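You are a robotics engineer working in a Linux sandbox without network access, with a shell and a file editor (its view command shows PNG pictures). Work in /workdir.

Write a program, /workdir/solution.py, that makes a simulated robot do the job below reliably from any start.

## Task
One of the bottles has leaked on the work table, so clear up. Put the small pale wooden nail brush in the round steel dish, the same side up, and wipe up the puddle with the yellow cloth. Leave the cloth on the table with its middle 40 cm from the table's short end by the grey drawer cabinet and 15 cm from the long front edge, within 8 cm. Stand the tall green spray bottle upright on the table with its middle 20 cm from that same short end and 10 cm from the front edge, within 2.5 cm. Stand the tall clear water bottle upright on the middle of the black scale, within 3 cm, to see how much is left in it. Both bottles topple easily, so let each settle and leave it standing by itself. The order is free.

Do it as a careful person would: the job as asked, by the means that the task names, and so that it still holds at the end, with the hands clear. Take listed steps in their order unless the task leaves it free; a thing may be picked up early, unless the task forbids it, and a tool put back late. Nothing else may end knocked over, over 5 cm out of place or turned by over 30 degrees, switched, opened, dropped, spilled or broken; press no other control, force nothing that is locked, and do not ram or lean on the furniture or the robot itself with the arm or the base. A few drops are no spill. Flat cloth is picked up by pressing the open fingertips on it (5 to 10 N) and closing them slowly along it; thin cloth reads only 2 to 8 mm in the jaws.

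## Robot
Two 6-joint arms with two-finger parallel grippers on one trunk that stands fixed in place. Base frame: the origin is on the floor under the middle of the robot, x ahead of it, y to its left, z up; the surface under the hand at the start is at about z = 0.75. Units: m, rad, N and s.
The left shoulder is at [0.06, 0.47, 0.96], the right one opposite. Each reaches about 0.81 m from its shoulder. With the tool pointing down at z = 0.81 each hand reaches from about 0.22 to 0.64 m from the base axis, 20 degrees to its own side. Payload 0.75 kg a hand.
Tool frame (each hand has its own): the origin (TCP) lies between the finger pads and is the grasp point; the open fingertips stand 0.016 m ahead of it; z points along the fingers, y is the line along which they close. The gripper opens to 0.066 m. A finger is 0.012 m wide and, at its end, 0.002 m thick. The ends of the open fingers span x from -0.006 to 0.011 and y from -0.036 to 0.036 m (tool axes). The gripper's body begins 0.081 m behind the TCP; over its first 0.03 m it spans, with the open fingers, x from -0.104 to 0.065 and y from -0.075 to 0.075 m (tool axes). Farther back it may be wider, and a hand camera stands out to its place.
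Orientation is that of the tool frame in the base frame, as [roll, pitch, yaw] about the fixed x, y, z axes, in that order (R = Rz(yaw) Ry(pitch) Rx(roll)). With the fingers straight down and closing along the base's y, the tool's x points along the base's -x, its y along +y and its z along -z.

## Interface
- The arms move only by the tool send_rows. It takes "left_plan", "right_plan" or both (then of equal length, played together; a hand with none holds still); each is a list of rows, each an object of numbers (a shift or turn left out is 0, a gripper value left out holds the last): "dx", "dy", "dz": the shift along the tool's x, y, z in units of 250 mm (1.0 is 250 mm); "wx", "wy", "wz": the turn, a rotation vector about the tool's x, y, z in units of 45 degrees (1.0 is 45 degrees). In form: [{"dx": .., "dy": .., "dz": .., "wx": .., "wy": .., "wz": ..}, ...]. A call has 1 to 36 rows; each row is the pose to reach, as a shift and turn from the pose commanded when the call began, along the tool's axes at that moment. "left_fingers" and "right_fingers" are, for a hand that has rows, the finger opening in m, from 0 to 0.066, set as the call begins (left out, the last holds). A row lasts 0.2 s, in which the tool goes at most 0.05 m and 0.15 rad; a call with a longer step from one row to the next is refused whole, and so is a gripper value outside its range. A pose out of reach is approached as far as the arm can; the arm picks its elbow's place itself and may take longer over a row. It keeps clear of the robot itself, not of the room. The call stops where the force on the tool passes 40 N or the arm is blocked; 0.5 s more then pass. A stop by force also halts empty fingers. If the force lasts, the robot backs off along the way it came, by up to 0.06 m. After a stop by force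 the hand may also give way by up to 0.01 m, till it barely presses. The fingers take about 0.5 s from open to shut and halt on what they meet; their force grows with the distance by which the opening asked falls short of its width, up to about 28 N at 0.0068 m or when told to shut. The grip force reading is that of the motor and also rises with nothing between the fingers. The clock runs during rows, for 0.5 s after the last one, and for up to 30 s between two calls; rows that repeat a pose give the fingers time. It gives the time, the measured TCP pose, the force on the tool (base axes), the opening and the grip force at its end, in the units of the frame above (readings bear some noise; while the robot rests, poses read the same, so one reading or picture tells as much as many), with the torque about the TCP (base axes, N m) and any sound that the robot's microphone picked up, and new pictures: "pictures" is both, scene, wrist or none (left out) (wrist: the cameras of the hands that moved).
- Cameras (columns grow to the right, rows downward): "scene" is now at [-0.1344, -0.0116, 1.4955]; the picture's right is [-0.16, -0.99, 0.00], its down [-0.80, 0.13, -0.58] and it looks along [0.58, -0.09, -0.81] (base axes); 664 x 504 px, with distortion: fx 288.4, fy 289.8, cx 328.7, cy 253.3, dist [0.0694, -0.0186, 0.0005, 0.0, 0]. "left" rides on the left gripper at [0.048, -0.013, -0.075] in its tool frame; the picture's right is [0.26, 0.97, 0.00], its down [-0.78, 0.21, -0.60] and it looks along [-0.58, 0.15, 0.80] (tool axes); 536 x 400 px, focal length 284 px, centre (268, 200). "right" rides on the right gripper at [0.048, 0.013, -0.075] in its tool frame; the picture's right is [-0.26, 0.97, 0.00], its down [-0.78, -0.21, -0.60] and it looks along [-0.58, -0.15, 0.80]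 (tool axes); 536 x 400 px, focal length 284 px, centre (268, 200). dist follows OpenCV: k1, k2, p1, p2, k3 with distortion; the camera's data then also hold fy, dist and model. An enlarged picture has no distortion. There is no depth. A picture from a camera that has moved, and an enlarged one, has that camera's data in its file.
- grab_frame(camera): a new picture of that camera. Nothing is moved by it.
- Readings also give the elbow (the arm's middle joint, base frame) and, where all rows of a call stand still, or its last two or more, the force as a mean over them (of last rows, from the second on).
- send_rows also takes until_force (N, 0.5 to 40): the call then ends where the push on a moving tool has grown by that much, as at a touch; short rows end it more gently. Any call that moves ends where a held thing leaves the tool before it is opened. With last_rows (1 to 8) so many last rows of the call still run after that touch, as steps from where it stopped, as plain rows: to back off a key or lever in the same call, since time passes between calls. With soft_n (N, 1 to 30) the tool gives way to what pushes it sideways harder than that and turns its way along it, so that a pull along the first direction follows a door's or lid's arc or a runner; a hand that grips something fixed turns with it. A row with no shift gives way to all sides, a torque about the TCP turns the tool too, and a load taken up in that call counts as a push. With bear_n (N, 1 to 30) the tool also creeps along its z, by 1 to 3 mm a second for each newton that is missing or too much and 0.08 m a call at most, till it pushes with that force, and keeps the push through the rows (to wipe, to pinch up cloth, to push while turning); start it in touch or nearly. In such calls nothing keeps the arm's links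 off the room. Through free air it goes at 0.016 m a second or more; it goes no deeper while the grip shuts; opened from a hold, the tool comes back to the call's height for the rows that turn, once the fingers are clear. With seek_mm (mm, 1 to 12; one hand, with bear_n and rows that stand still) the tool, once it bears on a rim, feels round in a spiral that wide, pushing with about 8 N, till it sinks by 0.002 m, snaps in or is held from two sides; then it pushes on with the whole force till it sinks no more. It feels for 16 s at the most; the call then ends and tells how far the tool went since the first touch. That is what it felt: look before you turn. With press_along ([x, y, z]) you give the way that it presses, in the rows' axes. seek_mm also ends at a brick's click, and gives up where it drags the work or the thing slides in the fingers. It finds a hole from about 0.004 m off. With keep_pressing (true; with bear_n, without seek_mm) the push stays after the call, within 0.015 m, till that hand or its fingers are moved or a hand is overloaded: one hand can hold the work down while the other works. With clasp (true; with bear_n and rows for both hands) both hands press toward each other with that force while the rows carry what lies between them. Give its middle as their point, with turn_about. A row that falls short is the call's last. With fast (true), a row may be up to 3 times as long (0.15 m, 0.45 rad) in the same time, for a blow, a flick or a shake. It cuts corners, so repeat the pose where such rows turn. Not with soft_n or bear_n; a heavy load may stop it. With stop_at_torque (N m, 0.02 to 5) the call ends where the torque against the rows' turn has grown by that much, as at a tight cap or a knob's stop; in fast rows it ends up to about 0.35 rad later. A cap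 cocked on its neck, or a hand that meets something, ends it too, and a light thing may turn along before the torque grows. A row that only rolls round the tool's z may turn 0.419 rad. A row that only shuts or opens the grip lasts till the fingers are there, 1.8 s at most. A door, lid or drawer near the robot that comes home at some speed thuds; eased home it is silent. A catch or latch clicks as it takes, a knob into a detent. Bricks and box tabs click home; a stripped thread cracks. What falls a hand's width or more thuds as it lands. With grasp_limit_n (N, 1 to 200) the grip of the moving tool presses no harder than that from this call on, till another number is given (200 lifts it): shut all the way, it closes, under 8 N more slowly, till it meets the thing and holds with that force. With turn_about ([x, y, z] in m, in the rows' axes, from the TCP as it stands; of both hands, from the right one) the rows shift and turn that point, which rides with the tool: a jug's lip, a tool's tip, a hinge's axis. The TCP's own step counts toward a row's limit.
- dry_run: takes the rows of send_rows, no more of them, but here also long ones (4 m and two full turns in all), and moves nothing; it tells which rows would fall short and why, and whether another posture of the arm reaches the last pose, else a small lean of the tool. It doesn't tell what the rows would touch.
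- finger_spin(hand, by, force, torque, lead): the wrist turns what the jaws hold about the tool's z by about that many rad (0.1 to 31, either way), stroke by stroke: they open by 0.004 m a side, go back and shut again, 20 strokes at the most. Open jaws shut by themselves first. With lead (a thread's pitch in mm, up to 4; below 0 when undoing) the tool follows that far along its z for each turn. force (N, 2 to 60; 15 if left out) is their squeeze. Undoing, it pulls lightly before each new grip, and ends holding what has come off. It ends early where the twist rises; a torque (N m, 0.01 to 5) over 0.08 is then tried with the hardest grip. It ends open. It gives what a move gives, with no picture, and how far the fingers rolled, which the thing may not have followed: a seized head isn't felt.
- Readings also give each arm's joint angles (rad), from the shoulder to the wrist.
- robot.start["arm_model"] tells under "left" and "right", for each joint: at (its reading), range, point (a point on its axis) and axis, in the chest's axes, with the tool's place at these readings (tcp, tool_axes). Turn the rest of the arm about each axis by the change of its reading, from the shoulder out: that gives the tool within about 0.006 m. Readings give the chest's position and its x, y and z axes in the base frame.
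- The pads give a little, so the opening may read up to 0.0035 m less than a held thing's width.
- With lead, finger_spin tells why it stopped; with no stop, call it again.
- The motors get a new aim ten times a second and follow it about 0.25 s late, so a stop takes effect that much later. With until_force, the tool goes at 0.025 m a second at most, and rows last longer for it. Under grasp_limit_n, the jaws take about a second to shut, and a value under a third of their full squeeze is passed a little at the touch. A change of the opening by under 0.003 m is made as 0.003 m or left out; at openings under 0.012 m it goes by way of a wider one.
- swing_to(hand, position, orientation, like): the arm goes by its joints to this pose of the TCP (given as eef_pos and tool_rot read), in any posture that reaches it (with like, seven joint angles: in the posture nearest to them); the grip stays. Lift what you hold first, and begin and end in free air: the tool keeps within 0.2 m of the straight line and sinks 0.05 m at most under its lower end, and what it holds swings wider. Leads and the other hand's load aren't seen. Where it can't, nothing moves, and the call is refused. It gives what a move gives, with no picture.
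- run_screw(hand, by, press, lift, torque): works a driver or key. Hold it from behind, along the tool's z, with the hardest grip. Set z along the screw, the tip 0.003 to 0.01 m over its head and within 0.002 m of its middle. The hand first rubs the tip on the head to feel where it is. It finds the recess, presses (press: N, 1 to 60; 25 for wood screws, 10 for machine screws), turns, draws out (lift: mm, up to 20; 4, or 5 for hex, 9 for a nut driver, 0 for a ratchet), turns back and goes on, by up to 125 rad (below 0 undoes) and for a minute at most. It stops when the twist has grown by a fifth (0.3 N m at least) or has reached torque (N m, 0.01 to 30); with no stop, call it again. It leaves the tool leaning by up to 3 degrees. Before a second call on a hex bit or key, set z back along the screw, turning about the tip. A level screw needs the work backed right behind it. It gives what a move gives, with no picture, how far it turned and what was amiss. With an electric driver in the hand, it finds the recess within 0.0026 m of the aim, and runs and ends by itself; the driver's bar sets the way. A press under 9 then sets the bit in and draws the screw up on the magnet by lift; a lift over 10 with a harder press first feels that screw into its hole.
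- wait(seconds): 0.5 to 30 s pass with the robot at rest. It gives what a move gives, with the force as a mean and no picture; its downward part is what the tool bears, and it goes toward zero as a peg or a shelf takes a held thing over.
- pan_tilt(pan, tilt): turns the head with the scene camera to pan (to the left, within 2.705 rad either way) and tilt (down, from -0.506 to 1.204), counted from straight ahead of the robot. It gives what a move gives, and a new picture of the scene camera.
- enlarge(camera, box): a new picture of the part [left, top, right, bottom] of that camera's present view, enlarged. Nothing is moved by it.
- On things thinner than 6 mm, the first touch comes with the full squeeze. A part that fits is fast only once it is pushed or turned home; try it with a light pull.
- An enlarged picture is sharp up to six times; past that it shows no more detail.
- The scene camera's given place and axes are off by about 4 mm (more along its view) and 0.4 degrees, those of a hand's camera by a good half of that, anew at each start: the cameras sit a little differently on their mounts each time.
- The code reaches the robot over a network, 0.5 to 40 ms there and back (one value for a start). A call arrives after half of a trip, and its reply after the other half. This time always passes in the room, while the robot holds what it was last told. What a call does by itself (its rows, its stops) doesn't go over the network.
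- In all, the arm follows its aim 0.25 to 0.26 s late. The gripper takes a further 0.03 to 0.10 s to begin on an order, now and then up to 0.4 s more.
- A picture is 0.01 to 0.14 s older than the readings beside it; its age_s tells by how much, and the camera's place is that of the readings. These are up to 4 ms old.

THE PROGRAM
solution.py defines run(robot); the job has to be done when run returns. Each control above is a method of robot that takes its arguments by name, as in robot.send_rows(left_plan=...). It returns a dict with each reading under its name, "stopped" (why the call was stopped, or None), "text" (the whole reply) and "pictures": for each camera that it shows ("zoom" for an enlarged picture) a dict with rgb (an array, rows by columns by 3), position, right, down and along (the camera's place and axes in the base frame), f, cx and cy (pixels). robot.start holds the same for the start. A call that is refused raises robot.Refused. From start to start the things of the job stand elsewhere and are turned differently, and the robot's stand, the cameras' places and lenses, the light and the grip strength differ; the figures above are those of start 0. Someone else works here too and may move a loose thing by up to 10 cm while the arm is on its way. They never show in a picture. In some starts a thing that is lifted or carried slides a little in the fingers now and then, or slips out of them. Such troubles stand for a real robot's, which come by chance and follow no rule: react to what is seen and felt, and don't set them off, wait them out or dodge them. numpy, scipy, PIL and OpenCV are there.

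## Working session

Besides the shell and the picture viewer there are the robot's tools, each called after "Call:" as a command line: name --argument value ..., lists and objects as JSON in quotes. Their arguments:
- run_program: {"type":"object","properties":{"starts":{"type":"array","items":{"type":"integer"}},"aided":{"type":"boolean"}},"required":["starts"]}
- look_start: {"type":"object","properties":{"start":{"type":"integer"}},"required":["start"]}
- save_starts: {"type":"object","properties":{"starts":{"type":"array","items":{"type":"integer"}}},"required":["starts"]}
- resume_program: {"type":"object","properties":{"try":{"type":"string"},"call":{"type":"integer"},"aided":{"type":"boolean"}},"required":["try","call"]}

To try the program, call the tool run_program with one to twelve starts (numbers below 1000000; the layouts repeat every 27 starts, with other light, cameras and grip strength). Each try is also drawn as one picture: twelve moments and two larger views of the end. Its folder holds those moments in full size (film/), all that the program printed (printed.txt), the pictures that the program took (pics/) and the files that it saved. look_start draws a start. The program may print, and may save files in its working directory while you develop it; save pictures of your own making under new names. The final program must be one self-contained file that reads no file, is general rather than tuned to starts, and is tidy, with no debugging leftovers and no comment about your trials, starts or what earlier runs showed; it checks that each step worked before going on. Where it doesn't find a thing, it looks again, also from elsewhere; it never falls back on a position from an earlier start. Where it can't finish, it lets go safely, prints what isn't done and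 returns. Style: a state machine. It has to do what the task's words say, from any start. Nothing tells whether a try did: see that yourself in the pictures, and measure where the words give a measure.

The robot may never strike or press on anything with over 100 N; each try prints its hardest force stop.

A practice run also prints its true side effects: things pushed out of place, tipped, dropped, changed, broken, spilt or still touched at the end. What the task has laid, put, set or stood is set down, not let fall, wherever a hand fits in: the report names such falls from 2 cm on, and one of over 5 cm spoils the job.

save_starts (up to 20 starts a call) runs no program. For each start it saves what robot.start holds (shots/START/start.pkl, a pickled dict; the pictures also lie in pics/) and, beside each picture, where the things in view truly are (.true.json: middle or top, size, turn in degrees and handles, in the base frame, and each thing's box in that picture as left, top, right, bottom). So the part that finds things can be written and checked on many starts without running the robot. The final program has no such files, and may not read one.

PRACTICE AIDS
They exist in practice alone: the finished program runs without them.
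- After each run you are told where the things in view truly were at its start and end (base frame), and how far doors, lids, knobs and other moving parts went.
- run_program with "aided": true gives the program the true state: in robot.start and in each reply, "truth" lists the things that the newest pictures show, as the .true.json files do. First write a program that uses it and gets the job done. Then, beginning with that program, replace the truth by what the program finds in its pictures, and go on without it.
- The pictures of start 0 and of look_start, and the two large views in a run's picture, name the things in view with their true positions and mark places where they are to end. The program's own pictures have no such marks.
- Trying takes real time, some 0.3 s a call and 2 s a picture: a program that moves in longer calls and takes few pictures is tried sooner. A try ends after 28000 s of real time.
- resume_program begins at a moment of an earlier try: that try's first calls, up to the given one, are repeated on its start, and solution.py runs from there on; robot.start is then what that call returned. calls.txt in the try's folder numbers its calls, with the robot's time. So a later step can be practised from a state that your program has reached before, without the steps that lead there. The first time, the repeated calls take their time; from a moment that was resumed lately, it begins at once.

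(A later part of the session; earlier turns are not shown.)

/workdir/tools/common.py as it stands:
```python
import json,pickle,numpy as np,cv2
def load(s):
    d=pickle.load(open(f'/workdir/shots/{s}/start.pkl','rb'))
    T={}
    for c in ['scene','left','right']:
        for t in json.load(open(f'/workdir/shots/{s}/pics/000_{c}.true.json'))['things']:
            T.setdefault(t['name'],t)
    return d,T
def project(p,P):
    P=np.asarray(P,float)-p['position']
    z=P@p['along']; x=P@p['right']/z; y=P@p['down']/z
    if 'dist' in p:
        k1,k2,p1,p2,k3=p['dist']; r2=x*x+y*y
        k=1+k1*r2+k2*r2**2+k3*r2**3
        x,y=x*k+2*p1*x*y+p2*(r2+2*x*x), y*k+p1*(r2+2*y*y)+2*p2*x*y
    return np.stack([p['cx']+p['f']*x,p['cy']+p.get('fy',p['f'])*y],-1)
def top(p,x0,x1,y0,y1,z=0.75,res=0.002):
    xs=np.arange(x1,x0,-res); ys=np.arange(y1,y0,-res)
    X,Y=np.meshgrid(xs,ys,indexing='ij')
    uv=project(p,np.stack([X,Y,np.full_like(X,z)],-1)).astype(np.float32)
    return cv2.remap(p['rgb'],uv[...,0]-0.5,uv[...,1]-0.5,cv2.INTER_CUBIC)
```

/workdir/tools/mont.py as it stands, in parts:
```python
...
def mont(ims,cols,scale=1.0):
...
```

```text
truly, at the start (base frame, m): soot brush middle [0.346, 0.21, 0.767], turned 86.0 degrees; dish top [0.568, 0.386, 0.764], turned -79.0 degrees; yellow wiping cloth middle [0.598, 0.178, 0.751], its own corners [[0.509, 0.271, 0.751], [0.504, 0.094, 0.752], [0.681, 0.087, 0.751], [0.687, 0.264, 0.751]], 100% lying open; work table front strip top [0.35, -0.09, 0.75], turned -90.0 degrees; surface cleaner middle [0.402, 0.033, 0.862], turned 0.0 degrees; water bottle middle [0.39, -0.13, 0.856], turned -90.0 degrees; kitchen scale pan top [0.378, -0.29, 0.768], turned -90.0 degrees; lid middle [0.39, -0.13, 0.96], turned -90.0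 degrees; surface cleaner trigger middle [0.371, 0.033, 0.93], turned to -0.0 degrees (shut 0.0, open 20.0); aluminium block middle [0.522, -0.025, 0.76], turned -101.0 degrees; steel tag middle [0.527, -0.117, 0.755], turned -99.0 degrees; aluminium block middle [0.534, 0.043, 0.76], turned -63.0 degrees; steel tag middle [0.527, -0.183, 0.755], turned -84.0 degrees; kitchen scale middle [0.36, -0.29, 0.759], turned -90.0 degrees; brass disc middle [0.577, -0.107, 0.755], turned -90.0 degrees; steel tag middle [0.527, -0.249, 0.755], turned -73.0 degrees
truly, at the end (base frame, m): soot brush middle [0.346, 0.21, 0.767], turned 86.0 degrees; dish top [0.568, 0.386, 0.764], turned -79.0 degrees; yellow wiping cloth middle [0.598, 0.178, 0.751], its own corners [[0.509, 0.271, 0.751], [0.504, 0.094, 0.752], [0.681, 0.087, 0.751], [0.687, 0.264, 0.751]], 100% lying open; work table front strip top [0.35, -0.09, 0.75], turned -90.0 degrees; surface cleaner middle [0.402, 0.033, 0.862], turned 0.0 degrees; water bottle middle [0.39, -0.13, 0.856], turned -90.0 degrees; kitchen scale pan top [0.378, -0.29, 0.768], turned -90.0 degrees; tray side clamp middle [0.391, -0.685, 0.976], slid to 0.0 (shut 0.0, open 0.064); lid middle [0.39, -0.13, 0.96], turned -90.0 degrees; kitchen scale tare button middle [0.274, -0.345, 0.769], slid to -0.0 (shut 0.0, open 0.002); kitchen scale middle [0.36, -0.29, 0.759], turned -90.0 degrees; steel parts dish middle [0.568, 0.386, 0.771], turned -79.0 degrees
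truly, parts that move: surface cleaner trigger turns from 0 (shut) to 20 (open) degrees: -0 at the start, -0 to -0 on the way, -0 at the end; tray side clamp slides from 0 (shut) to 64 (open) mm: 0 at the start, 0 to 0 on the way, 0 at the end; kitchen scale tare button slides from 0 (shut) to 2 (open) mm: -0 at the start, -0 to -0 on the way, -0 at the end; bath lid turns from 0 (shut) to 100 (open) degrees: -0 at the start, -0 to -0 on the way, -0 at the end; bath start button slides from 0 (shut) to 2 (open) mm: -0 at the start, -0 to -0 on the way, -0 at the end
, -10.7] gap 0.066 None t 5.0
right to [ 0.341 -0.069  1.08 ] err mm [0.5 2.3 5.5] deg [ 0.49 -0.29 -0.09] F [-10.6, -16.7, -14.2] gap 0.066 None t 6.1
right to [ 0.33 -0.44  1.12] err mm [ 3.1 -1.7 -1.3] deg [ 1.12  0.11 -0.04] F [10.6, 2.8, 5.1] gap 0.066 None t 9.0
left to [0.32 0.33 1.05] err mm [1.6 2.2 6.5] deg [-0.17 -1.12  0.37] F [0.5, 1.1, 3.9] gap 0.066 None t 13.7
left to [0.32 0.33 1.05] err mm [ 0.3 -0.2  2.1] deg [ 0.23 -0.49 -0.26] F [0.7, 0.3, 5.5] gap 0.066 None t 14.7
left to [0.347 0.23  1.06 ] err mm [-1.4  4.  -3.6] deg [0.15 0.48 0.  ] F [-8.7, 8.0, -7.1] gap 0.066 None t 16.0
left to [0.347 0.23  0.85 ] err mm [ 0.5 -4.8  4.7] deg [-0.29 -0.07 -0.11] F [1.8, -1.3, 5.0] gap 0.066 None t 17.9
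left to [0.347 0.23  1.06 ] err mm [ -0.9  -2.3 -17.2] deg [1.08 1.51 0.01] F [-0.5, -0.6, -7.9] gap 0.066 None t 19.9
left to [0.503 0.238 1.06 ] err mm [ 0.1 -2.  14.4] deg [-0.76 -0.96 -0.42] F [-22.3, 12.2, -12.3] gap 0.066 None t 22.4
left to [0.56  0.208 0.85 ] err mm [-0.1  2.3  1.7] deg [0.03 0.25 0.21] F [-19.9, 10.8, 1.9] gap 0.066 None t 24.5
left to [0.503 0.238 1.06 ] err mm [  0.9  -3.4 -19.6] deg [0.79 1.66 0.38] F [0.4, 0.3, -7.5] gap 0.066 None t 26.7
left to [0.548 0.389 1.06 ] err mm [1.2 2.3 5.2] deg [-0.96 -0.65 -0.45] F [-9.9, 1.3, -9.9] gap 0.066 None t 28.4
left to [0.548 0.389 0.87 ] err mm [ 3.5  0.4 16. ] deg [-0.53 -1.65  0.41] F [2.6, 0.3, 5.3] gap 0.066 None t 30.4
left to [0.548 0.389 1.06 ] err mm [-0.9 -1.2 -9.4] deg [0.35 0.87 0.01] F [-19.3, 4.6, -9.3] gap 0.066 None t 32.1
left to [0.357 0.067 1.06 ] err mm [-2.4 -1.   1.4] deg [ 0.71 -0.58 -0.5 ] F [-10.8, 19.0, -10.6] gap 0.066 None t 35.0
left to [0.382 0.033 1.03 ] err mm [-2.  0. -2.] deg [-0.09 -0.17  0.19] F [-14.0, 21.6, -9.5] gap 0.066 None t 36.2
left to [0.357 0.067 1.06 ] err mm [  3.   -1.7 -11.5] deg [1.28 0.8  0.09] F [13.9, -22.0, 8.9] gap 0.066 None t 37.3
left to [0.33 0.44 1.12] err mm [ 0.5  5.2 -4.1] deg [-1.81  0.12 -0.09] F [4.9, -2.1, -2.3] gap 0.066 None t 40.2
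right to [ 0.376 -0.144  1.06 ] err mm [-0.9 -2.2  0.5] deg [-0.42 -0.44  0.21] F [-13.9, -15.5, -10.7] gap 0.066 None t 42.8
right to [ 0.376 -0.144  1.03 ] err mm [2.8 2.8 4.7] deg [ 0.23 -0.75  0.26] F [2.8, 3.8, 6.8] gap 0.066 None t 43.7
right to [ 0.376 -0.144  1.06 ] err mm [-3.6 -0.6 -7.5] deg [-0.47  0.83  0.09] F [-13.9, -12.5, -10.3] gap 0.066 None t 44.6
right to [ 0.33 -0.44  1.12] err mm [ 3.1  1.1 -2. ] deg [0.61 0.   0.03] F [13.2, 2.7, 7.7] gap 0.066 None t 47.2

start 116: the program ran to its end; ended at 48 s after 29 calls; force stops 0; side effects: none; picture: runs/006_start116/film.png
truly, at the start (base frame, m): soot brush middle [0.282, 0.138, 0.767], turned 33.0 degrees; dish top [0.552, 0.336, 0.764], turned 139.0 degrees; yellow wiping cloth middle [0.598, 0.128, 0.751], its own corners [[0.509, 0.221, 0.751], [0.504, 0.044, 0.752], [0.681, 0.037, 0.751], [0.687, 0.214, 0.751]], 100% lying open; work table front strip top [0.35, -0.14, 0.75], turned -90.0 degrees; surface cleaner middle [0.29, -0.129, 0.862], turned 3.0 degrees; water bottle middle [0.39, -0.18, 0.856], turned -90.0 degrees; kitchen scale pan top [0.378, -0.34, 0.768], turned -90.0 degrees; lid middle [0.39, -0.18, 0.96], turned -90.0 degrees; surface cleaner trigger middle [0.259, -0.13, 0.93], turned to -0.0 degrees (shut 0.0, open 20.0); aluminium block middle [0.522, -0.075, 0.76], turned -101.0 degrees; steel tag middle [0.527, -0.167, 0.755], turned -99.0 degrees; aluminium block middle [0.534, -0.007, 0.76], turned -63.0 degrees; kitchen scale middle [0.36, -0.34, 0.759], turned -90.0 degrees; steel tag middle [0.527, -0.233, 0.755], turned -84.0 degrees; brass disc middle [0.577, -0.157, 0.755], turned -90.0 degrees; steel tag middle [0.527, -0.299, 0.755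], turned -73.0 degrees
truly, at the end (base frame, m): soot brush middle [0.282, 0.138, 0.767], turned 33.0 degrees; dish top [0.552, 0.336, 0.764], turned 139.0 degrees; yellow wiping cloth middle [0.598, 0.128, 0.751], its own corners [[0.509, 0.221, 0.751], [0.504, 0.044, 0.752], [0.681, 0.037, 0.751], [0.687, 0.214, 0.751]], 100% lying open; surface cleaner middle [0.29, -0.13, 0.862], turned 3.0 degrees; water bottle middle [0.39, -0.18, 0.856], turned -90.0 degrees; kitchen scale pan top [0.378, -0.34, 0.768], turned -90.0 degrees; lid middle [0.39, -0.18, 0.96], turned -90.0 degrees; tray side clamp middle [0.39, -0.735, 0.976], slid to 0.0 (shut 0.0, open 0.064); kitchen scale tare button middle [0.274, -0.395, 0.769], slid to -0.0 (shut 0.0, open 0.002); surface cleaner trigger middle [0.259, -0.131, 0.93], turned to -0.0 degrees (shut 0.0, open 20.0); kitchen scale middle [0.36, -0.34, 0.759], turned -90.0 degrees; steel tag middle [0.527, -0.299, 0.755], turned -73.0 degrees; steel parts dish middle [0.552, 0.336, 0.771], turned 139.0 degrees
truly, parts that move: surface cleaner trigger turns from 0 (shut) to 20 (open) degrees: -0 at the start, -0 to -0 on the way, -0 at the end; kitchen scale tare button slides from 0 (shut) to 2 (open) mm: -0 at the start, -0 to -0 on the way, -0 at the end; tray side clamp slides from 0 (shut) to 64 (open) mm: 0 at the start, 0 to 0 on the way, 0 at the end; bath lid turns from 0 (shut) to 100 (open) degrees: -0 at the start, -0 to -0 on the way, -0 at the end; bath start button slides from 0 (shut) to 2 (open) mm: -0 at the start, -0 to -0 on the way, -0 at the end
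 1.08 ] err mm [-1.5 -2.  -3.1] deg [-0.09  0.   -0.03] F [-3.0, -1.6, -9.4] gap 0.066 None t 6.5
right to [ 0.33 -0.44  1.12] err mm [ 5.7 -0.7  3.3] deg [ 1.92 -0.69 -0.01] F [13.2, 2.3, 7.6] gap 0.066 None t 9.2
left to [0.32 0.33 1.05] err mm [-1.8  0.5 10.9] deg [-0.4  -1.64  0.14] F [0.8, -0.8, 7.6] gap 0.066 None t 13.8
left to [0.32 0.33 1.05] err mm [ 0.7 -0.3  0. ] deg [ 0.4   0.02 -0.26] F [-0.7, -0.9, 5.7] gap 0.066 None t 14.7
left to [0.265 0.127 1.06 ] err mm [ 0.1  1.9 -4.9] deg [ 0.35  0.36 -0.31] F [-8.3, 14.6, -8.3] gap 0.066 None t 18.8
left to [0.265 0.127 0.85 ] err mm [ 2.  -2.8  5.5] deg [-0.47 -0.17  0.32] F [2.7, -2.6, 6.3] gap 0.066 None t 20.7
left to [0.265 0.127 1.06 ] err mm [  0.1  -2.7 -18.7] deg [2.2  1.09 0.1 ] F [-0.8, 1.6, -8.2] gap 0.066 None t 22.7
left to [0.485 0.206 1.06 ] err mm [-2.9  0.7 13.1] deg [-1.69 -0.49  0.13] F [-18.7, 10.8, -11.2] gap 0.066 None t 25.2
left to [0.561 0.159 0.85 ] err mm [-0.7  2.6  1.3] deg [ 0.32  0.34 -0.24] F [-21.7, 13.3, 1.7] gap 0.066 None t 27.3
left to [0.485 0.206 1.06 ] err mm [  2.2  -4.2 -20.6] deg [ 0.78  1.61 -0.28] F [1.4, -1.8, -8.7] gap 0.066 None t 29.5
left to [0.533 0.341 1.06 ] err mm [-6.1  3.  16.2] deg [-1.46 -1.98  0.11] F [-23.4, 5.7, -12.2] gap 0.066 None t 31.2
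left to [0.533 0.341 0.87 ] err mm [ 4.6 -0.7  7.5] deg [-0.33 -0.44  0.42] F [5.0, -0.7, 6.2] gap 0.066 None t 33.1
left to [0.533 0.341 1.06 ] err mm [  1.7   0.8 -17.2] deg [ 0.56  1.69 -0.16] F [-12.0, 4.2, -9.5] gap 0.066 None t 35.1
no reach left [ 0.27 -0.13]
left to [0.33 0.44 1.12] err mm [0.9 0.4 3.1] deg [-0.21 -0.8  -0.49] F [12.6, -1.6, 6.8] gap 0.066 None t 37.2
right to [ 0.27 -0.13  1.06] err mm [-5.  -6.6  0.7] deg [-0.49 -0.29  0.09] F [-7.6, -14.5, -6.5] gap 0.066 None t 40.0
right to [ 0.27 -0.13  1.03] err mm [3.4 5.  5.8] deg [ 0.32 -0.92  0.09] F [1.8, 2.7, 6.8] gap 0.066 None t 40.9
right to [ 0.27 -0.13  1.06] err mm [-0.7 -0.2 -8.4] deg [-0.89  0.8   0.1 ] F [-7.2, -10.1, -9.4] gap 0.066 None t 41.9
right to [ 0.376 -0.194  1.06 ] err mm [-3.4  0.5  2.8] deg [ 0.59  0.03 -0.25] F [-14.6, -11.6, -8.9] gap 0.066 None t 44.0
right to [ 0.376 -0.194  1.03 ] err mm [1.5 2.  4. ] deg [ 0.72 -0.41  0.26] F [4.1, 3.5, 7.1] gap 0.066 None t 44.9
right to [ 0.376 -0.194  1.06 ] err mm [-0.1 -1.8 -3.5] deg [-0.18  0.22  0.03] F [-15.4, -11.2, -11.0] gap 0.066 None t 45.9
right to [ 0.33 -0.44  1.12] err mm [ 5.1  0.7 -4. ] deg [-0.03  0.4  -0.09] F [13.9, 2.1, 8.1] gap 0.066 None t 48.2

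start 125: the program ran to its end; ended at 49 s after 29 calls; force stops 0; side effects: none; picture: runs/006_start125/film.png
truly, at the start (base frame, m): soot brush middle [0.289, 0.212, 0.767], turned 165.0 degrees; dish top [0.508, 0.397, 0.764], turned -150.0 degrees; yellow wiping cloth middle [0.548, 0.178, 0.751], its own corners [[0.459, 0.271, 0.751], [0.454, 0.094, 0.752], [0.631, 0.087, 0.751], [0.637, 0.264, 0.751]], 100% lying open; work table front strip top [0.3, -0.09, 0.75], turned -90.0 degrees; surface cleaner middle [0.369, 0.018, 0.862], turned 0.0 degrees; water bottle middle [0.34, -0.13, 0.856], turned -90.0 degrees; kitchen scale pan top [0.328, -0.29, 0.768], turned -90.0 degrees; surface cleaner trigger middle [0.338, 0.018, 0.93], turned to -0.0 degrees (shut 0.0, open 20.0); lid middle [0.34, -0.13, 0.96], turned -90.0 degrees; aluminium block middle [0.472, -0.025, 0.76], turned -101.0 degrees; steel tag middle [0.477, -0.117, 0.755], turned -99.0 degrees; aluminium block middle [0.484, 0.043, 0.76], turned -63.0 degrees; brass disc middle [0.527, -0.107, 0.755], turned -90.0 degrees; steel tag middle [0.477, -0.183, 0.755], turned -84.0 degrees; brass disc middle [0.553, -0.137, 0.755], turned -90.0 degrees; tray of blanks middle [0.525, -0.185, 0.757], turned -90.0 degrees
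truly, at the end (base frame, m): soot brush middle [0.289, 0.212, 0.767], turned 165.0 degrees; dish top [0.508, 0.397, 0.764], turned -150.0 degrees; yellow wiping cloth middle [0.548, 0.178, 0.751], its own corners [[0.459, 0.271, 0.751], [0.454, 0.094, 0.752], [0.631, 0.087, 0.751], [0.637, 0.264, 0.751]], 100% lying open; work table front strip top [0.3, -0.09, 0.75], turned -90.0 degrees; surface cleaner middle [0.369, 0.018, 0.862], turned 0.0 degrees; water bottle middle [0.34, -0.13, 0.856], turned -90.0 degrees; kitchen scale pan top [0.328, -0.29, 0.768], turned -90.0 degrees; tray side clamp middle [0.34, -0.685, 0.976], slid to 0.0 (shut 0.0, open 0.064); lid middle [0.34, -0.13, 0.96], turned -90.0 degrees; kitchen scale tare button middle [0.224, -0.345, 0.769], slid to -0.0 (shut 0.0, open 0.002); kitchen scale middle [0.31, -0.29, 0.759], turned -90.0 degrees; steel parts dish middle [0.508, 0.397, 0.771], turned -150.0 degrees; laptop middle [0.57, -0.475, 0.759], turned -90.0 degrees; steel tag middle [0.477, -0.249, 0.755], turned -73.0 degrees; laptop lid middle [0.707, -0.475, 0.874], turned to 106.0 degrees (shut 0.0, open 120.0)
truly, parts that move: surface cleaner trigger turns from 0 (shut) to 20 (open) degrees: -0 at the start, -0 to -0 on the way, -0 at the end; tray side clamp slides from 0 (shut) to 64 (open) mm: 0 at the start, 0 to 0 on the way, 0 at the end; kitchen scale tare button slides from 0 (shut) to 2 (open) mm: -0 at the start, -0 to -0 on the way, -0 at the end; bath lid turns from 0 (shut) to 100 (open) degrees: -0 at the start, -0 to -0 on the way, -0 at the end; bath start button slides from 0 (shut) to 2 (open) mm: -0 at the start, -0 to -0 on the way, -0 at the end; laptop lid turns from 0 (shut) to 120 (open) degrees: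 106 at the start, 106 to 106 on the way, 106 at the end
0.333 -0.063  1.08 ] err mm [  2.7   4.7 -16.3] deg [-1.29  0.69  0.1 ] F [5.6, 9.1, -0.9] gap 0.0659 None t 6.0
right to [ 0.33 -0.44  1.12] err mm [ 0.1 -4.5  2.1] deg [ 1.58 -0.18 -0.32] F [13.0, 1.0, 7.1] gap 0.0659 None t 9.2
left to [0.32 0.33 1.05] err mm [-1.8  2.9  6.9] deg [-0.22 -1.18  0.54] F [1.0, 0.1, 5.7] gap 0.0659 None t 13.7
left to [0.32 0.33 1.05] err mm [ 0.5 -0.3 -1.8] deg [ 0.29 -0.21 -0.15] F [-4.4, 3.2, -1.1] gap 0.0659 None t 14.6
left to [0.27  0.217 1.06 ] err mm [-0.7  0.8 -1.9] deg [ 0.1   0.27 -0.16] F [-6.4, 9.5, -7.1] gap 0.0659 None t 17.6
left to [0.27  0.217 0.85 ] err mm [ 1.  -4.   1.6] deg [-0.2   0.05 -0.33] F [2.1, -0.1, 6.0] gap 0.0659 None t 19.5
left to [0.27  0.217 1.06 ] err mm [ -1.7  -0.2 -12.2] deg [1.04 1.09 0.  ] F [0.8, -1.6, -8.5] gap 0.0659 None t 21.4
left to [0.492 0.219 1.06 ] err mm [ 0.4  1.7 12.9] deg [-0.79 -0.93  0.38] F [-21.5, 11.8, -13.1] gap 0.0659 None t 23.5
left to [0.511 0.208 0.85 ] err mm [2.3 0.1 5. ] deg [-0.38 -0.24 -0.14] F [1.1, -0.9, 4.8] gap 0.0659 None t 25.6
left to [0.492 0.219 1.06 ] err mm [  2.7  -1.4 -20.6] deg [ 1.06  1.84 -0.08] F [-2.0, 0.6, -7.5] gap 0.0659 None t 27.6
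left to [0.488 0.4   1.06 ] err mm [-3.   0.3  0.4] deg [-0.74 -0.05  0.05] F [19.4, -4.3, 6.2] gap 0.0659 None t 29.5
left to [0.488 0.4   0.87 ] err mm [ 5.7 -0.6 18.3] deg [-0.67 -1.81  0.33] F [1.3, -0.4, 6.5] gap 0.0659 None t 31.4
left to [0.488 0.4   1.06 ] err mm [  0.4   0.1 -18.9] deg [ 0.6   2.05 -0.07] F [-0.6, 0.4, -7.5] gap 0.0659 None t 33.2
left to [0.329 0.049 1.06 ] err mm [-3.9  1.3  9.7] deg [ 0.48 -1.72 -0.41] F [-9.1, 19.8, -9.9] gap 0.0659 None t 36.3
left to [0.349 0.018 1.03 ] err mm [-2.2 -1.5 -1.4] deg [ 0.2  -0.23  0.12] F [-12.8, 22.0, -8.9] gap 0.0659 None t 37.4
left to [0.329 0.049 1.06 ] err mm [  3.8  -2.2 -16.2] deg [1.45 0.86 0.17] F [13.9, -23.7, 8.9] gap 0.0659 None t 38.5
left to [0.33 0.44 1.12] err mm [-0.2  5.2 -4. ] deg [-2.21  0.52 -0.08] F [1.5, -0.5, -6.9] gap 0.0659 None t 41.7
right to [ 0.326 -0.144  1.06 ] err mm [-1.4 -2.9  4.5] deg [-0.34 -0.51 -0.25] F [-9.5, -13.0, -9.1] gap 0.0659 None t 44.2
right to [ 0.326 -0.144  1.03 ] err mm [-0.1  2.   4.4] deg [ 0.35 -0.46  0.26] F [0.7, 2.8, 6.7] gap 0.0659 None t 45.1
right to [ 0.326 -0.144  1.06 ] err mm [ 0.5 -0.2 -4.9] deg [-0.14  0.26  0.21] F [-11.4, -12.1, -8.4] gap 0.0659 None t 46.0
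right to [ 0.33 -0.44  1.12] err mm [ 3.3  0.6 -7.4] deg [0.2  1.49 0.09] F [5.4, 1.7, -3.8] gap 0.0659 None t 48.6

start 127: the program ran to its end; ended at 47 s after 29 calls; force stops 0; side effects: none; picture: runs/006_start127/film.png
truly, at the start (base frame, m): soot brush middle [0.29, 0.292, 0.767], turned -74.0 degrees; dish top [0.444, 0.451, 0.764], turned 163.0 degrees; yellow wiping cloth middle [0.548, 0.228, 0.751], its own corners [[0.459, 0.321, 0.751], [0.454, 0.144, 0.752], [0.631, 0.137, 0.751], [0.637, 0.314, 0.751]], 100% lying open; work table front strip top [0.3, -0.04, 0.75], turned -90.0 degrees; surface cleaner middle [0.322, 0.012, 0.862], turned 0.0 degrees; water bottle middle [0.34, -0.08, 0.856], turned -90.0 degrees; kitchen scale pan top [0.328, -0.24, 0.768], turned -90.0 degrees; lid middle [0.34, -0.08, 0.96], turned -90.0 degrees; surface cleaner trigger middle [0.291, 0.012, 0.93], turned to -0.0 degrees (shut 0.0, open 20.0); steel parts dish middle [0.444, 0.451, 0.771], turned 163.0 degrees; aluminium block middle [0.472, 0.025, 0.76], turned -101.0 degrees; steel tag middle [0.477, -0.067, 0.755], turned -99.0 degrees; kitchen scale middle [0.31, -0.24, 0.759], turned -90.0 degrees; steel tag middle [0.477, -0.133, 0.755], turned -84.0 degrees; aluminium block middle [0.484, 0.093, 0.76], turned -63.0 degrees; brass disc middle [0.527, -0.057, 0.755], turned -90.0 degrees
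truly, at the end (base frame, m): soot brush middle [0.29, 0.292, 0.767], turned -74.0 degrees; dish top [0.444, 0.451, 0.764], turned 163.0 degrees; yellow wiping cloth middle [0.548, 0.228, 0.751], its own corners [[0.459, 0.321, 0.751], [0.454, 0.144, 0.752], [0.631, 0.137, 0.751], [0.637, 0.314, 0.751]], 100% lying open; work table front strip top [0.3, -0.04, 0.75], turned -90.0 degrees; surface cleaner middle [0.322, 0.012, 0.862], turned 0.0 degrees; water bottle middle [0.34, -0.08, 0.856], turned -90.0 degrees; kitchen scale pan top [0.328, -0.24, 0.768], turned -90.0 degrees; tray side clamp middle [0.341, -0.635, 0.976], slid to 0.0 (shut 0.0, open 0.064); steel parts dish middle [0.444, 0.451, 0.771], turned 163.0 degrees; lid middle [0.34, -0.08, 0.96], turned -90.0 degrees; kitchen scale tare button middle [0.224, -0.295, 0.769], slid to -0.0 (shut 0.0, open 0.002); kitchen scale middle [0.31, -0.24, 0.759], turned -90.0 degrees; laptop tray middle [0.382, -0.838, 0.985], turned to -0.0 degrees (shut 0.0, open 40.0); laptop middle [0.57, -0.425, 0.759], turned -90.0 degrees; laptop lid middle [0.707, -0.425, 0.874], turned to 106.0 degrees (shut 0.0, open 120.0)
truly, parts that move: surface cleaner trigger turns from 0 (shut) to 20 (open) degrees: -0 at the start, -0 to -0 on the way, -0 at the end; kitchen scale tare button slides from 0 (shut) to 2 (open) mm: -0 at the start, -0 to -0 on the way, -0 at the end; laptop tray turns from 0 (shut) to 40 (open) degrees: -0 at the start, -0 to -0 on the way, -0 at the end; tray side clamp slides from 0 (shut) to 64 (open) mm: 0 at the start, 0 to 0 on the way, 0 at the end; bath lid turns from 0 (shut) to 100 (open) degrees: -0 at the start, -0 to -0 on the way, -0 at the end; bath start button slides from 0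 (shut) to 2 (open) mm: -0 at the start, -0 to -0 on the way, -0 at the end; laptop lid turns from 0 (shut) to 120 (open) degrees: 106 at the start, 106 to 106 on the way, 106 at the end
ne t 4.2
right to [ 0.286 -0.035  1.08 ] err mm [-1.3  0.2 -7.2] deg [-0.61  0.29  0.21] F [-2.5, -4.2, -11.0] gap 0.066 None t 5.3
right to [ 0.33 -0.44  1.12] err mm [-0.9 -5.2 -1.4] deg [ 2.38  0.39 -0.5 ] F [4.4, 1.9, -2.1] gap 0.066 None t 8.5
left to [0.32 0.33 1.05] err mm [-2.7  2.4  7.1] deg [ 0.   -1.24  0.14] F [1.8, -0.7, 7.0] gap 0.066 None t 12.9
left to [0.32 0.33 1.05] err mm [-0.6 -0.4 -1.2] deg [ 0.23 -0.02 -0.26] F [-0.8, 1.1, 4.0] gap 0.066 None t 13.8
left to [0.284 0.311 1.06 ] err mm [ 3.9 -1.8 -6. ] deg [0.45 0.94 0.  ] F [11.2, -4.8, 3.2] gap 0.066 None t 15.1
left to [0.284 0.311 0.85 ] err mm [ 1.3 -1.4  7. ] deg [-0.46 -0.88 -0.11] F [2.3, -2.5, 6.4] gap 0.066 None t 17.0
left to [0.284 0.311 1.06 ] err mm [ -1.6   2.2 -11.2] deg [1.13 1.44 0.35] F [-1.2, -0.4, -10.0] gap 0.066 None t 18.9
left to [0.51  0.257 1.06 ] err mm [-2.6 -3.  10.5] deg [-0.72 -0.6  -0.82] F [-27.2, 11.6, -14.3] gap 0.066 None t 21.0
left to [0.51  0.257 0.85 ] err mm [ 4.1 -1.7  5.2] deg [-0.59 -0.73  0.1 ] F [5.1, -3.1, 5.8] gap 0.066 None t 23.1
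left to [0.51  0.257 1.06 ] err mm [ 0.1  1.4 -3.9] deg [0.12 0.71 0.39] F [-25.3, 12.5, -13.5] gap 0.066 None t 25.0
left to [0.424 0.452 1.06 ] err mm [ 3.8 -1.5 -7.3] deg [-0.04  1.09 -0.18] F [18.1, -0.6, 7.2] gap 0.066 None t 27.1
left to [0.424 0.452 0.87 ] err mm [ 3.7 -0.7 11.5] deg [-0.3  -1.88  0.16] F [4.0, -1.1, 7.0] gap 0.066 None t 29.1
left to [0.424 0.452 1.06 ] err mm [  0.6   0.3 -16. ] deg [0.01 2.01 0.11] F [-1.5, -0.2, -9.5] gap 0.066 None t 31.0
left to [0.294 0.028 1.06 ] err mm [-2.7  0.4  2.5] deg [ 1.12 -1.61 -0.3 ] F [-12.8, 26.3, -14.7] gap 0.066 None t 34.3
left to [0.302 0.012 1.03 ] err mm [-2.   0.8  0.5] deg [ 0.32 -0.11  0.09] F [-12.8, 23.4, -9.3] gap 0.066 None t 35.4
left to [0.294 0.028 1.06 ] err mm [  3.1  -6.2 -15.6] deg [0.78 0.4  0.2 ] F [14.1, -28.8, 9.6] gap 0.066 None t 36.3
left to [0.33 0.44 1.12] err mm [ 2.2  6.6 -2.7] deg [-1.81  0.86  0.1 ] F [4.8, -0.7, -3.5] gap 0.066 None t 39.6
right to [ 0.326 -0.094  1.06 ] err mm [-0.6 -1.5 -0.8] deg [-0.46 -0.48 -0.25] F [-12.6, -18.3, -10.2] gap 0.066 None t 42.5
right to [ 0.326 -0.094  1.03 ] err mm [0.7 2.3 2.9] deg [ 0.02 -0.39  0.15] F [4.2, 6.3, 7.6] gap 0.066 None t 43.4
right to [ 0.326 -0.094  1.06 ] err mm [-2.2 -1.2 -7.6] deg [-0.63  0.09  0.38] F [-10.0, -12.5, -9.5] gap 0.066 None t 44.3
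right to [ 0.33 -0.44  1.12] err mm [ 2.7 -0.9 -4.6] deg [ 1.01  1.2  -0.04] F [2.7, 2.2, -3.6] gap 0.066 None t 47.2

start 130: the program ran to its end; ended at 41 s after 26 calls; force stops 0; side effects: none; picture: runs/006_start130/film.png
truly, at the start (base frame, m): soot brush middle [0.299, 0.185, 0.767], turned 116.0 degrees; dish top [0.532, 0.394, 0.764], turned -154.0 degrees; yellow wiping cloth middle [0.548, 0.178, 0.751], its own corners [[0.459, 0.271, 0.751], [0.454, 0.094, 0.752], [0.631, 0.087, 0.751], [0.637, 0.264, 0.751]], 100% lying open; work table front strip top [0.3, -0.09, 0.75], turned -90.0 degrees; surface cleaner middle [0.381, 0.091, 0.862], turned 0.0 degrees; water bottle middle [0.34, -0.13, 0.856], turned -90.0 degrees; kitchen scale pan top [0.328, -0.29, 0.768], turned -90.0 degrees; lid middle [0.34, -0.13, 0.96], turned -90.0 degrees; surface cleaner trigger middle [0.35, 0.091, 0.93], turned to -0.0 degrees (shut 0.0, open 20.0); steel parts dish middle [0.532, 0.394, 0.771], turned -154.0 degrees; aluminium block middle [0.472, -0.025, 0.76], turned -101.0 degrees; steel tag middle [0.477, -0.117, 0.755], turned -99.0 degrees; aluminium block middle [0.484, 0.043, 0.76], turned -63.0 degrees; steel tag middle [0.477, -0.183, 0.755], turned -84.0 degrees; brass disc middle [0.527, -0.107, 0.755], turned -90.0 degrees; tray of blanks middle [0.525, -0.185, 0.757], turned -90.0 degrees
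truly, at the end (base frame, m): soot brush middle [0.299, 0.185, 0.767], turned 116.0 degrees; dish top [0.532, 0.394, 0.764], turned -154.0 degrees; yellow wiping cloth middle [0.548, 0.178, 0.751], its own corners [[0.459, 0.271, 0.751], [0.454, 0.094, 0.752], [0.631, 0.087, 0.751], [0.637, 0.264, 0.751]], 100% lying open; work table front strip top [0.3, -0.09, 0.75], turned -90.0 degrees; surface cleaner middle [0.381, 0.091, 0.862], turned 0.0 degrees; water bottle middle [0.34, -0.13, 0.856], turned -90.0 degrees; kitchen scale pan top [0.328, -0.29, 0.768], turned -90.0 degrees; tray side clamp middle [0.34, -0.685, 0.976], slid to 0.0 (shut 0.0, open 0.064); lid middle [0.34, -0.13, 0.96], turned -90.0 degrees; kitchen scale tare button middle [0.224, -0.345, 0.769], slid to -0.0 (shut 0.0, open 0.002); kitchen scale middle [0.31, -0.29, 0.759], turned -90.0 degrees; surface cleaner trigger middle [0.35, 0.091, 0.93], turned to -0.0 degrees (shut 0.0, open 20.0); steel parts dish middle [0.532, 0.394, 0.771], turned -154.0 degrees; laptop middle [0.57, -0.475, 0.759], turned -90.0 degrees; steel tag middle [0.477, -0.249, 0.755], turned -73.0 degrees; laptop lid middle [0.707, -0.475, 0.874], turned to 106.0 degrees (shut 0.0, open 120.0)
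truly, parts that move: surface cleaner trigger turns from 0 (shut) to 20 (open) degrees: -0 at the start, -0 to -0 on the way, -0 at the end; tray side clamp slides from 0 (shut) to 64 (open) mm: 0 at the start, 0 to 0 on the way, 0 at the end; kitchen scale tare button slides from 0 (shut) to 2 (open) mm: -0 at the start, -0 to -0 on the way, -0 at the end; laptop lid turns from 0 (shut) to 120 (open) degrees: 106 at the start, 106 to 106 on the way, 106 at the end; bath lid turns from 0 (shut) to 100 (open) degrees: -0 at the start, -0 to -0 on the way, -0 at the end; bath start button slides from 0 (shut) to 2 (open) mm: -0 at the start, -0 to -0 on the way, -0 at the end

left to [0.413 0.302 1.08 ] err mm [0.8 0.  0.3] deg [-0.03  0.11 -0.03] F [3.6, 0.6, -6.3] gap 0.0661 None t 2.0
left to [0.33 0.44 1.12] err mm [-0.3 -0.9  2.9] deg [-0.84 -1.2   0.08] F [12.0, -2.7, 6.0] gap 0.0661 None t 3.8
right to [ 0.346 -0.071  1.03 ] err mm [-0.2 -0.8 -6.8] deg [-0.78  0.52  0.03] F [-7.3, -9.2, -9.7] gap 0.0661 None t 4.7
right to [ 0.346 -0.072  1.08 ] err mm [-2.4 -3.4 10.5] deg [ 1.01 -0.92  0.04] F [-15.1, -21.9, -14.4] gap 0.0661 None t 5.9
right to [ 0.33 -0.44  1.12] err mm [ 7.1  1.9 -4.2] deg [ 0.72  0.4  -0.09] F [13.5, 2.7, 7.2] gap 0.0661 None t 8.8
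left to [0.32 0.33 1.05] err mm [-2.8  2.9  8.1] deg [-0.28 -1.41  0.26] F [0.3, 1.7, 6.0] gap 0.0661 None t 13.3
left to [0.32 0.33 1.05] err mm [ 0.2  0.7 -3.2] deg [ 0.57  0.61 -0.15] F [-5.2, 4.4, -0.1] gap 0.0661 None t 14.2
left to [0.492 0.219 1.06 ] err mm [-1.4 -1.6 -0.1] deg [ 0.17  0.23 -0.19] F [-21.4, 13.1, -11.1] gap 0.0661 None t 16.5
left to [0.511 0.208 0.85 ] err mm [ 4.2 -2.8  3.9] deg [-0.18 -0.23 -0.31] F [3.2, -2.4, 4.9] gap 0.0661 None t 18.6
left to [0.492 0.219 1.06 ] err mm [  1.1   0.  -22.8] deg [1.01 1.87 0.21] F [-0.1, 1.5, -6.5] gap 0.0661 None t 20.6
left to [0.512 0.397 1.06 ] err mm [-2.1  0.8  2.5] deg [-1.14 -0.05 -0.06] F [20.7, -3.7, 5.9] gap 0.0661 None t 22.5
left to [0.512 0.397 0.87 ] err mm [ 5.2  0.4 17.7] deg [-0.6  -2.11  0.11] F [1.4, 0.2, 5.2] gap 0.0661 None t 24.4
left to [0.512 0.397 1.06 ] err mm [  2.4  -1.7 -21. ] deg [0.62 2.22 0.23] F [-0.9, 0.0, -7.3] gap 0.0661 None t 26.1
left to [0.361 0.091 1.06 ] err mm [-1.   0.5  9.2] deg [ 0.32 -1.89 -0.32] F [-13.4, 17.7, -11.0] gap 0.0661 None t 28.9
left to [0.361 0.091 1.03 ] err mm [-1.6 -2.3 -2.5] deg [ 0.49 -0.   -0.09] F [7.5, -8.2, 6.5] gap 0.0661 None t 30.0
left to [0.361 0.091 1.06 ] err mm [-1.4  2.  -1. ] deg [0.03 0.11 0.32] F [-11.6, 13.5, -10.2] gap 0.0661 None t 30.9
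left to [0.33 0.44 1.12] err mm [ 2.   0.  -2.7] deg [-0.89  0.69  0.04] F [13.0, -2.7, 8.6] gap 0.0661 None t 33.8
right to [ 0.326 -0.144  1.06 ] err mm [-4.4 -3.2  0.1] deg [-0.42 -0.43 -0.37] F [-9.9, -15.1, -8.4] gap 0.0661 None t 36.3
right to [ 0.326 -0.144  1.03 ] err mm [1.3 1.4 4.6] deg [ 0.22 -0.34  0.15] F [1.5, 3.3, 6.7] gap 0.0661 None t 37.2
right to [ 0.326 -0.144  1.06 ] err mm [-1.  -1.6 -5.9] deg [-0.64  0.33  0.15] F [-9.1, -11.7, -8.8] gap 0.0661 None t 38.2
right to [ 0.33 -0.44  1.12] err mm [ 3.8  3.6 -4.6] deg [0.61 0.97 0.09] F [4.3, 1.2, -2.7] gap 0.0661 None t 40.7

start 132: the program ran to its end; ended at 42 s after 26 calls; force stops 0; side effects: none; picture: runs/006_start132/film.png
truly, at the start (base frame, m): soot brush middle [0.52, 0.074, 0.767], turned 99.0 degrees; dish top [0.696, 0.408, 0.764], turned 11.0 degrees; yellow wiping cloth middle [0.648, 0.178, 0.751], its own corners [[0.559, 0.271, 0.751], [0.554, 0.094, 0.752], [0.731, 0.087, 0.751], [0.737, 0.264, 0.751]], 100% lying open; work table front strip top [0.4, -0.09, 0.75], turned -90.0 degrees; surface cleaner middle [0.419, -0.057, 0.862], turned 0.0 degrees; water bottle middle [0.44, -0.13, 0.856], turned -90.0 degrees; kitchen scale pan top [0.428, -0.29, 0.768], turned -90.0 degrees; lid middle [0.44, -0.13, 0.96], turned -90.0 degrees; surface cleaner trigger middle [0.389, -0.057, 0.93], turned to -0.0 degrees (shut 0.0, open 20.0); kitchen scale middle [0.41, -0.29, 0.759], turned -90.0 degrees; steel tag middle [0.577, -0.117, 0.755], turned -99.0 degrees; steel tag middle [0.577, -0.183, 0.755], turned -84.0 degrees; kitchen scale tare button middle [0.324, -0.345, 0.769], slid to -0.0 (shut 0.0, open 0.002); aluminium block middle [0.572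, -0.025, 0.76], turned -101.0 degrees; steel tag middle [0.577, -0.249, 0.755], turned -73.0 degrees; brass disc middle [0.627, -0.107, 0.755], turned -90.0 degrees
truly, at the end (base frame, m): soot brush middle [0.52, 0.074, 0.767], turned 99.0 degrees; dish top [0.696, 0.408, 0.764], turned 11.0 degrees; yellow wiping cloth middle [0.648, 0.178, 0.751], its own corners [[0.559, 0.271, 0.751], [0.554, 0.094, 0.752], [0.731, 0.087, 0.751], [0.737, 0.264, 0.751]], 100% lying open; work table front strip top [0.4, -0.09, 0.75], turned -90.0 degrees; surface cleaner middle [0.419, -0.057, 0.862], turned 0.0 degrees; water bottle middle [0.44, -0.13, 0.856], turned -90.0 degrees; kitchen scale pan top [0.428, -0.29, 0.768], turned -90.0 degrees; tray side clamp middle [0.44, -0.685, 0.976], slid to 0.0 (shut 0.0, open 0.064); lid middle [0.44, -0.13, 0.96], turned -90.0 degrees; kitchen scale tare button middle [0.324, -0.345, 0.769], slid to -0.0 (shut 0.0, open 0.002); kitchen scale middle [0.41, -0.29, 0.759], turned -90.0 degrees; surface cleaner trigger middle [0.389, -0.057, 0.93], turned to -0.0 degrees (shut 0.0, open 20.0)
truly, parts that move: surface cleaner trigger turns from 0 (shut) to 20 (open) degrees: -0 at the start, -0 to -0 on the way, -0 at the end; kitchen scale tare button slides from 0 (shut) to 2 (open) mm: -0 at the start, -0 to -0 on the way, -0 at the end; tray side clamp slides from 0 (shut) to 64 (open) mm: 0 at the start, 0 to 0 on the way, 0 at the end; bath start button slides from 0 (shut) to 2 (open) mm: -0 at the start, -0 to -0 on the way, -0 at the end; bath lid turns from 0 (shut) to 100 (open) degrees: -0 at the start, -0 to -0 on the way, -0 at the end
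[ 0.32  0.23 -0.03] F [12.9, -13.6, 8.2] gap 0.0661 None t 2.0
left to [0.33 0.44 1.12] err mm [-1.2  3.9 -2.2] deg [-1.12  0.29 -0.03] F [8.3, -2.4, 1.4] gap 0.0661 None t 4.3
right to [ 0.391 -0.147  1.03 ] err mm [ 0.3  0.6 -6.9] deg [-1.01  0.8   0.1 ] F [-5.6, -6.3, -7.5] gap 0.0661 None t 5.4
right to [ 0.391 -0.147  1.08 ] err mm [-1.9  0.3 -5.9] deg [ 0.03  0.29 -0.21] F [-3.0, -3.5, -9.7] gap 0.0661 None t 6.5
right to [ 0.33 -0.44  1.12] err mm [ 3.5 -3.9  3.7] deg [ 1.58 -0.8   0.1 ] F [12.9, 1.7, 7.2] gap 0.0661 None t 9.1
left to [0.32 0.33 1.05] err mm [-0.3  0.6  7.2] deg [ 0.06 -1.01  0.25] F [0.8, 0.4, 5.6] gap 0.0661 None t 13.6
left to [0.32 0.33 1.05] err mm [ 0.2 -0.3  0.3] deg [ 0.29 -0.38  0.08] F [3.0, -0.1, 7.0] gap 0.0661 None t 14.5
left to [0.511 0.254 1.06 ] err mm [-2.7 -2.3 -7.4] deg [-0.18  0.99 -0.76] F [-20.9, 10.8, -11.2] gap 0.0661 None t 17.0
left to [0.61  0.207 0.85 ] err mm [ 1.2  0.5 -1.5] deg [0.22 0.66 0.01] F [-29.2, 14.0, -1.3] gap 0.0661 None t 19.1
left to [0.511 0.254 1.06 ] err mm [  1.1  -1.5 -15. ] deg [0.56 0.68 0.16] F [17.1, -7.9, 2.2] gap 0.0661 None t 21.3
left to [0.558 0.421 1.06 ] err mm [-0.  -0.1  3. ] deg [-0.83  0.25  0.34] F [23.0, -2.0, 8.2] gap 0.0661 None t 23.2
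left to [0.676 0.41  0.87 ] err mm [ 0.   2.7 13.7] deg [-0.28 -0.89 -0.09] F [-26.2, 2.5, -0.6] gap 0.0661 None t 25.3
left to [0.558 0.421 1.06 ] err mm [  4.6  -2.3 -13.2] deg [ 0.22  0.27 -0.08] F [19.9, -1.9, 5.2] gap 0.0661 None t 27.4
no reach left [ 0.399 -0.057]
left to [0.33 0.44 1.12] err mm [-3.  -0.5  6. ] deg [ 0.32 -1.03 -0.09] F [12.1, -0.2, 6.8] gap 0.0661 None t 29.6
right to [ 0.377 -0.084  1.06 ] err mm [-2.6  0.   2.2] deg [-0.49 -0.57  0.02] F [-13.7, -20.1, -13.1] gap 0.0661 None t 32.5
right to [ 0.399 -0.057  1.03 ] err mm [-1.8 -0.6 -1.6] deg [-0.32 -0.17 -0.14] F [-16.4, -21.7, -8.7] gap 0.0661 None t 33.6
right to [ 0.377 -0.084  1.06 ] err mm [  3.7   3.4 -13.7] deg [-0.89  0.57  0.36] F [15.6, 21.9, 9.1] gap 0.0661 None t 34.8
right to [ 0.426 -0.144  1.06 ] err mm [-1.4 -2.7 13.2] deg [ 1.25 -0.61 -0.42] F [-8.1, -7.5, -4.7] gap 0.0661 None t 36.9
right to [ 0.426 -0.144  1.03 ] err mm [ 1.1 -0.7  3.8] deg [ 0.31 -0.01 -0.14] F [7.9, 5.8, 7.7] gap 0.0661 None t 38.0
right to [ 0.426 -0.144  1.06 ] err mm [ 0.2 -0.3 -2.3] deg [0.23 0.07 0.03] F [-17.9, -15.7, -12.0] gap 0.0661 None t 38.9
right to [ 0.33 -0.44  1.12] err mm [ 2.8 -0.1 -1.1] deg [0.09 0.52 0.43] F [12.1, 2.9, 7.2] gap 0.0661 None t 41.7
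```

```bash
cd /workdir; cat > tools/play.py <<'E'
import pickle,numpy as np,sys,glob
from scipy.spatial.transform import Rotation as Rot
np.set_printoptions(precision=4,suppress=True,linewidth=200)
def ik3(S,p,R):
    w=p-0.1997*R[:,2]-S; L1,L2=0.3058,0.3001
    d=min(np.linalg.norm(w),L1+L2-1e-4); az=np.arctan2(w[1],w[0]); el=np.arcsin(w[2]/np.linalg.norm(w))
    a=np.arccos((L1*L1+d*d-L2*L2)/(2*L1*d)); bend=np.pi-np.arccos((L1*L1+L2*L2-d*d)/(2*L1*L2))
    return np.array([az,-(el+a),bend])
allr=[]
for fn in sorted(glob.glob('runs/006*/log.pkl')):
  log=pickle.load(open(fn,'rb'))
  for h in('left','right'):
    S=np.array([0.06,0.47 if h=='left' else -0.47,0.96])
    def pose(o): return np.array(o[h+'_eef_pos']),Rot.from_euler('xyz',o[h+'_tool_rot']).as_matrix()
    prev=log[0][2]; u=np.zeros(3); A=[];Y=[]
    for n,k,o in log[1:]:
        if n=='send_rows' and h+'_plan' in k:
            p0,R0=pose(prev); q=ik3(S,p0,R0); u0=u.copy()
            for r in k[h+'_plan']:
                pc=p0+R0@np.array([r['dx'],r['dy'],r['dz']])*0.25
                Rc=R0@Rot.from_rotvec(np.array([r['wx'],r['wy'],r['wz']])*np.pi/4).as_matrix()
                q1=ik3(S,pc,Rc); u=np.clip(u+(q1-q)/np.array([0.004,0.016,0.012]),-1,1); q=q1
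            e=q-ik3(S,*pose(o)); A.append(u-u0); Y.append(e)
        if h+'_eef_pos' in o: prev=o
    A=np.array(A);Y=np.array(Y); b=(A*Y).sum(0)/(A*A).sum(0)
    print(fn[9:17],h,b,'rms before',np.sqrt((Y**2).mean(0)),'after',np.sqrt(((Y-A*b)**2).mean(0)))
E
python3 tools/play.py
```

```text
start109 left [-0.0032  0.0138  0.0039] rms before [0.0137 0.0219 0.0122] after [0.0129 0.0102 0.0112]
start109 right [-0.0087  0.0108  0.0015] rms before [0.0203 0.0194 0.0153] after [0.0187 0.0126 0.0151]
start110 left [-0.0011  0.0101  0.0065] rms before [0.0043 0.0143 0.0223] after [0.0041 0.006  0.0193]
start110 right [0.0014 0.0123 0.0059] rms before [0.0111 0.0179 0.0117] after [0.0109 0.0078 0.0059]
start111 left [-0.0008  0.0186  0.0067] rms before [0.0046 0.0267 0.0219] after [0.0045 0.0134 0.0195]
start111 right [-0.0017  0.0085  0.0062] rms before [0.0046 0.0079 0.0127] after [0.0042 0.0045 0.0071]
start112 left [-0.0016  0.018   0.0051] rms before [0.0082 0.0241 0.0148] after [0.0079 0.0087 0.0131]
start112 right [-0.0028  0.0127  0.0045] rms before [0.0087 0.0169 0.01  ] after [0.0079 0.0065 0.0075]
start113 left [-0.0016  0.0132  0.0097] rms before [0.0134 0.017  0.021 ] after [0.0133 0.0073 0.0154]
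start113 right [-0.0075  0.0142  0.0059] rms before [0.0221 0.0183 0.0157] after [0.0202 0.0094 0.0145]
start114 left [0.0008 0.0112 0.0083] rms before [0.0112 0.017  0.0182] after [0.0111 0.0089 0.0135]
start114 right [-0.0065  0.0143  0.0091] rms before [0.0174 0.0248 0.0335] after [0.0159 0.017  0.0296]
start115 left [0.0005 0.0094 0.0096] rms before [0.0117 0.014  0.0222] after [0.0117 0.0094 0.0188]
start115 right [-0.0046  0.0052  0.0079] rms before [0.0086 0.0079 0.0241] after [0.0073 0.0054 0.0198]
start116 left [-0.0018  0.0153  0.0086] rms before [0.0082 0.0224 0.017 ] after [0.0078 0.0117 0.0119]
start116 right [-0.0028  0.0131  0.0088] rms before [0.0094 0.0146 0.0197] after [0.009  0.0059 0.0127]
start125 left [0.0002 0.0108 0.0056] rms before [0.0126 0.0168 0.0154] after [0.0126 0.0099 0.0131]
start125 right [-0.0057  0.0127  0.0052] rms before [0.0141 0.0195 0.0142] after [0.0129 0.0091 0.0119]
start127 left [-0.0008  0.0108  0.0076] rms before [0.0126 0.0183 0.012 ] after [0.0125 0.0086 0.0079]
start127 right [-0.0048  0.007   0.0095] rms before [0.0203 0.0103 0.0187] after [0.0198 0.0065 0.0111]
start130 left [0.0005 0.0129 0.0062] rms before [0.0063 0.0178 0.0175] after [0.0063 0.0103 0.0146]
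start130 right [-0.0023  0.0126  0.0085] rms before [0.004  0.0191 0.0161] after [0.0029 0.0067 0.0087]
start132 left [-0.0018  0.0092  0.0027] rms before [0.0094 0.0144 0.0183] after [0.0093 0.0096 0.018 ]
start132 right [-0.0014  0.0093  0.003 ] rms before [0.0118 0.0144 0.015 ] after [0.0117 0.0072 0.0141]
```

```bash
cd /workdir; python3 - <<'E'
import sys,glob; sys.path.insert(0,'tools')
from common import *; from mont import mont
ims=[];hs=[]
for fn in sorted(glob.glob('runs/006*/log.pkl')):
    log=pickle.load(open(fn,'rb'))
    Z=[o['pictures']['zoom'] for n,k,o in log if n=='enlarge']
    out=None
    for z in Z:
        t=top(z,0.13,0.85,-0.55,0.6,res=0.002)
        out=t if out is None else np.where((t.sum(2)>0)[...,None],t,out)
    ims.append(out[...,::-1]); 
    hs.append([o['pictures']['left']['rgb'][...,::-1] for n,k,o in log[1:] if 'left' in o.get('pictures',{})][0])
print([z['f'] for z in Z])
cv2.imwrite('v/a.png',mont(ims,3)); cv2.imwrite('v/b.png',mont(hs,4,0.75))
E
```

```text
[900.0, 918.4, 904.5]
```

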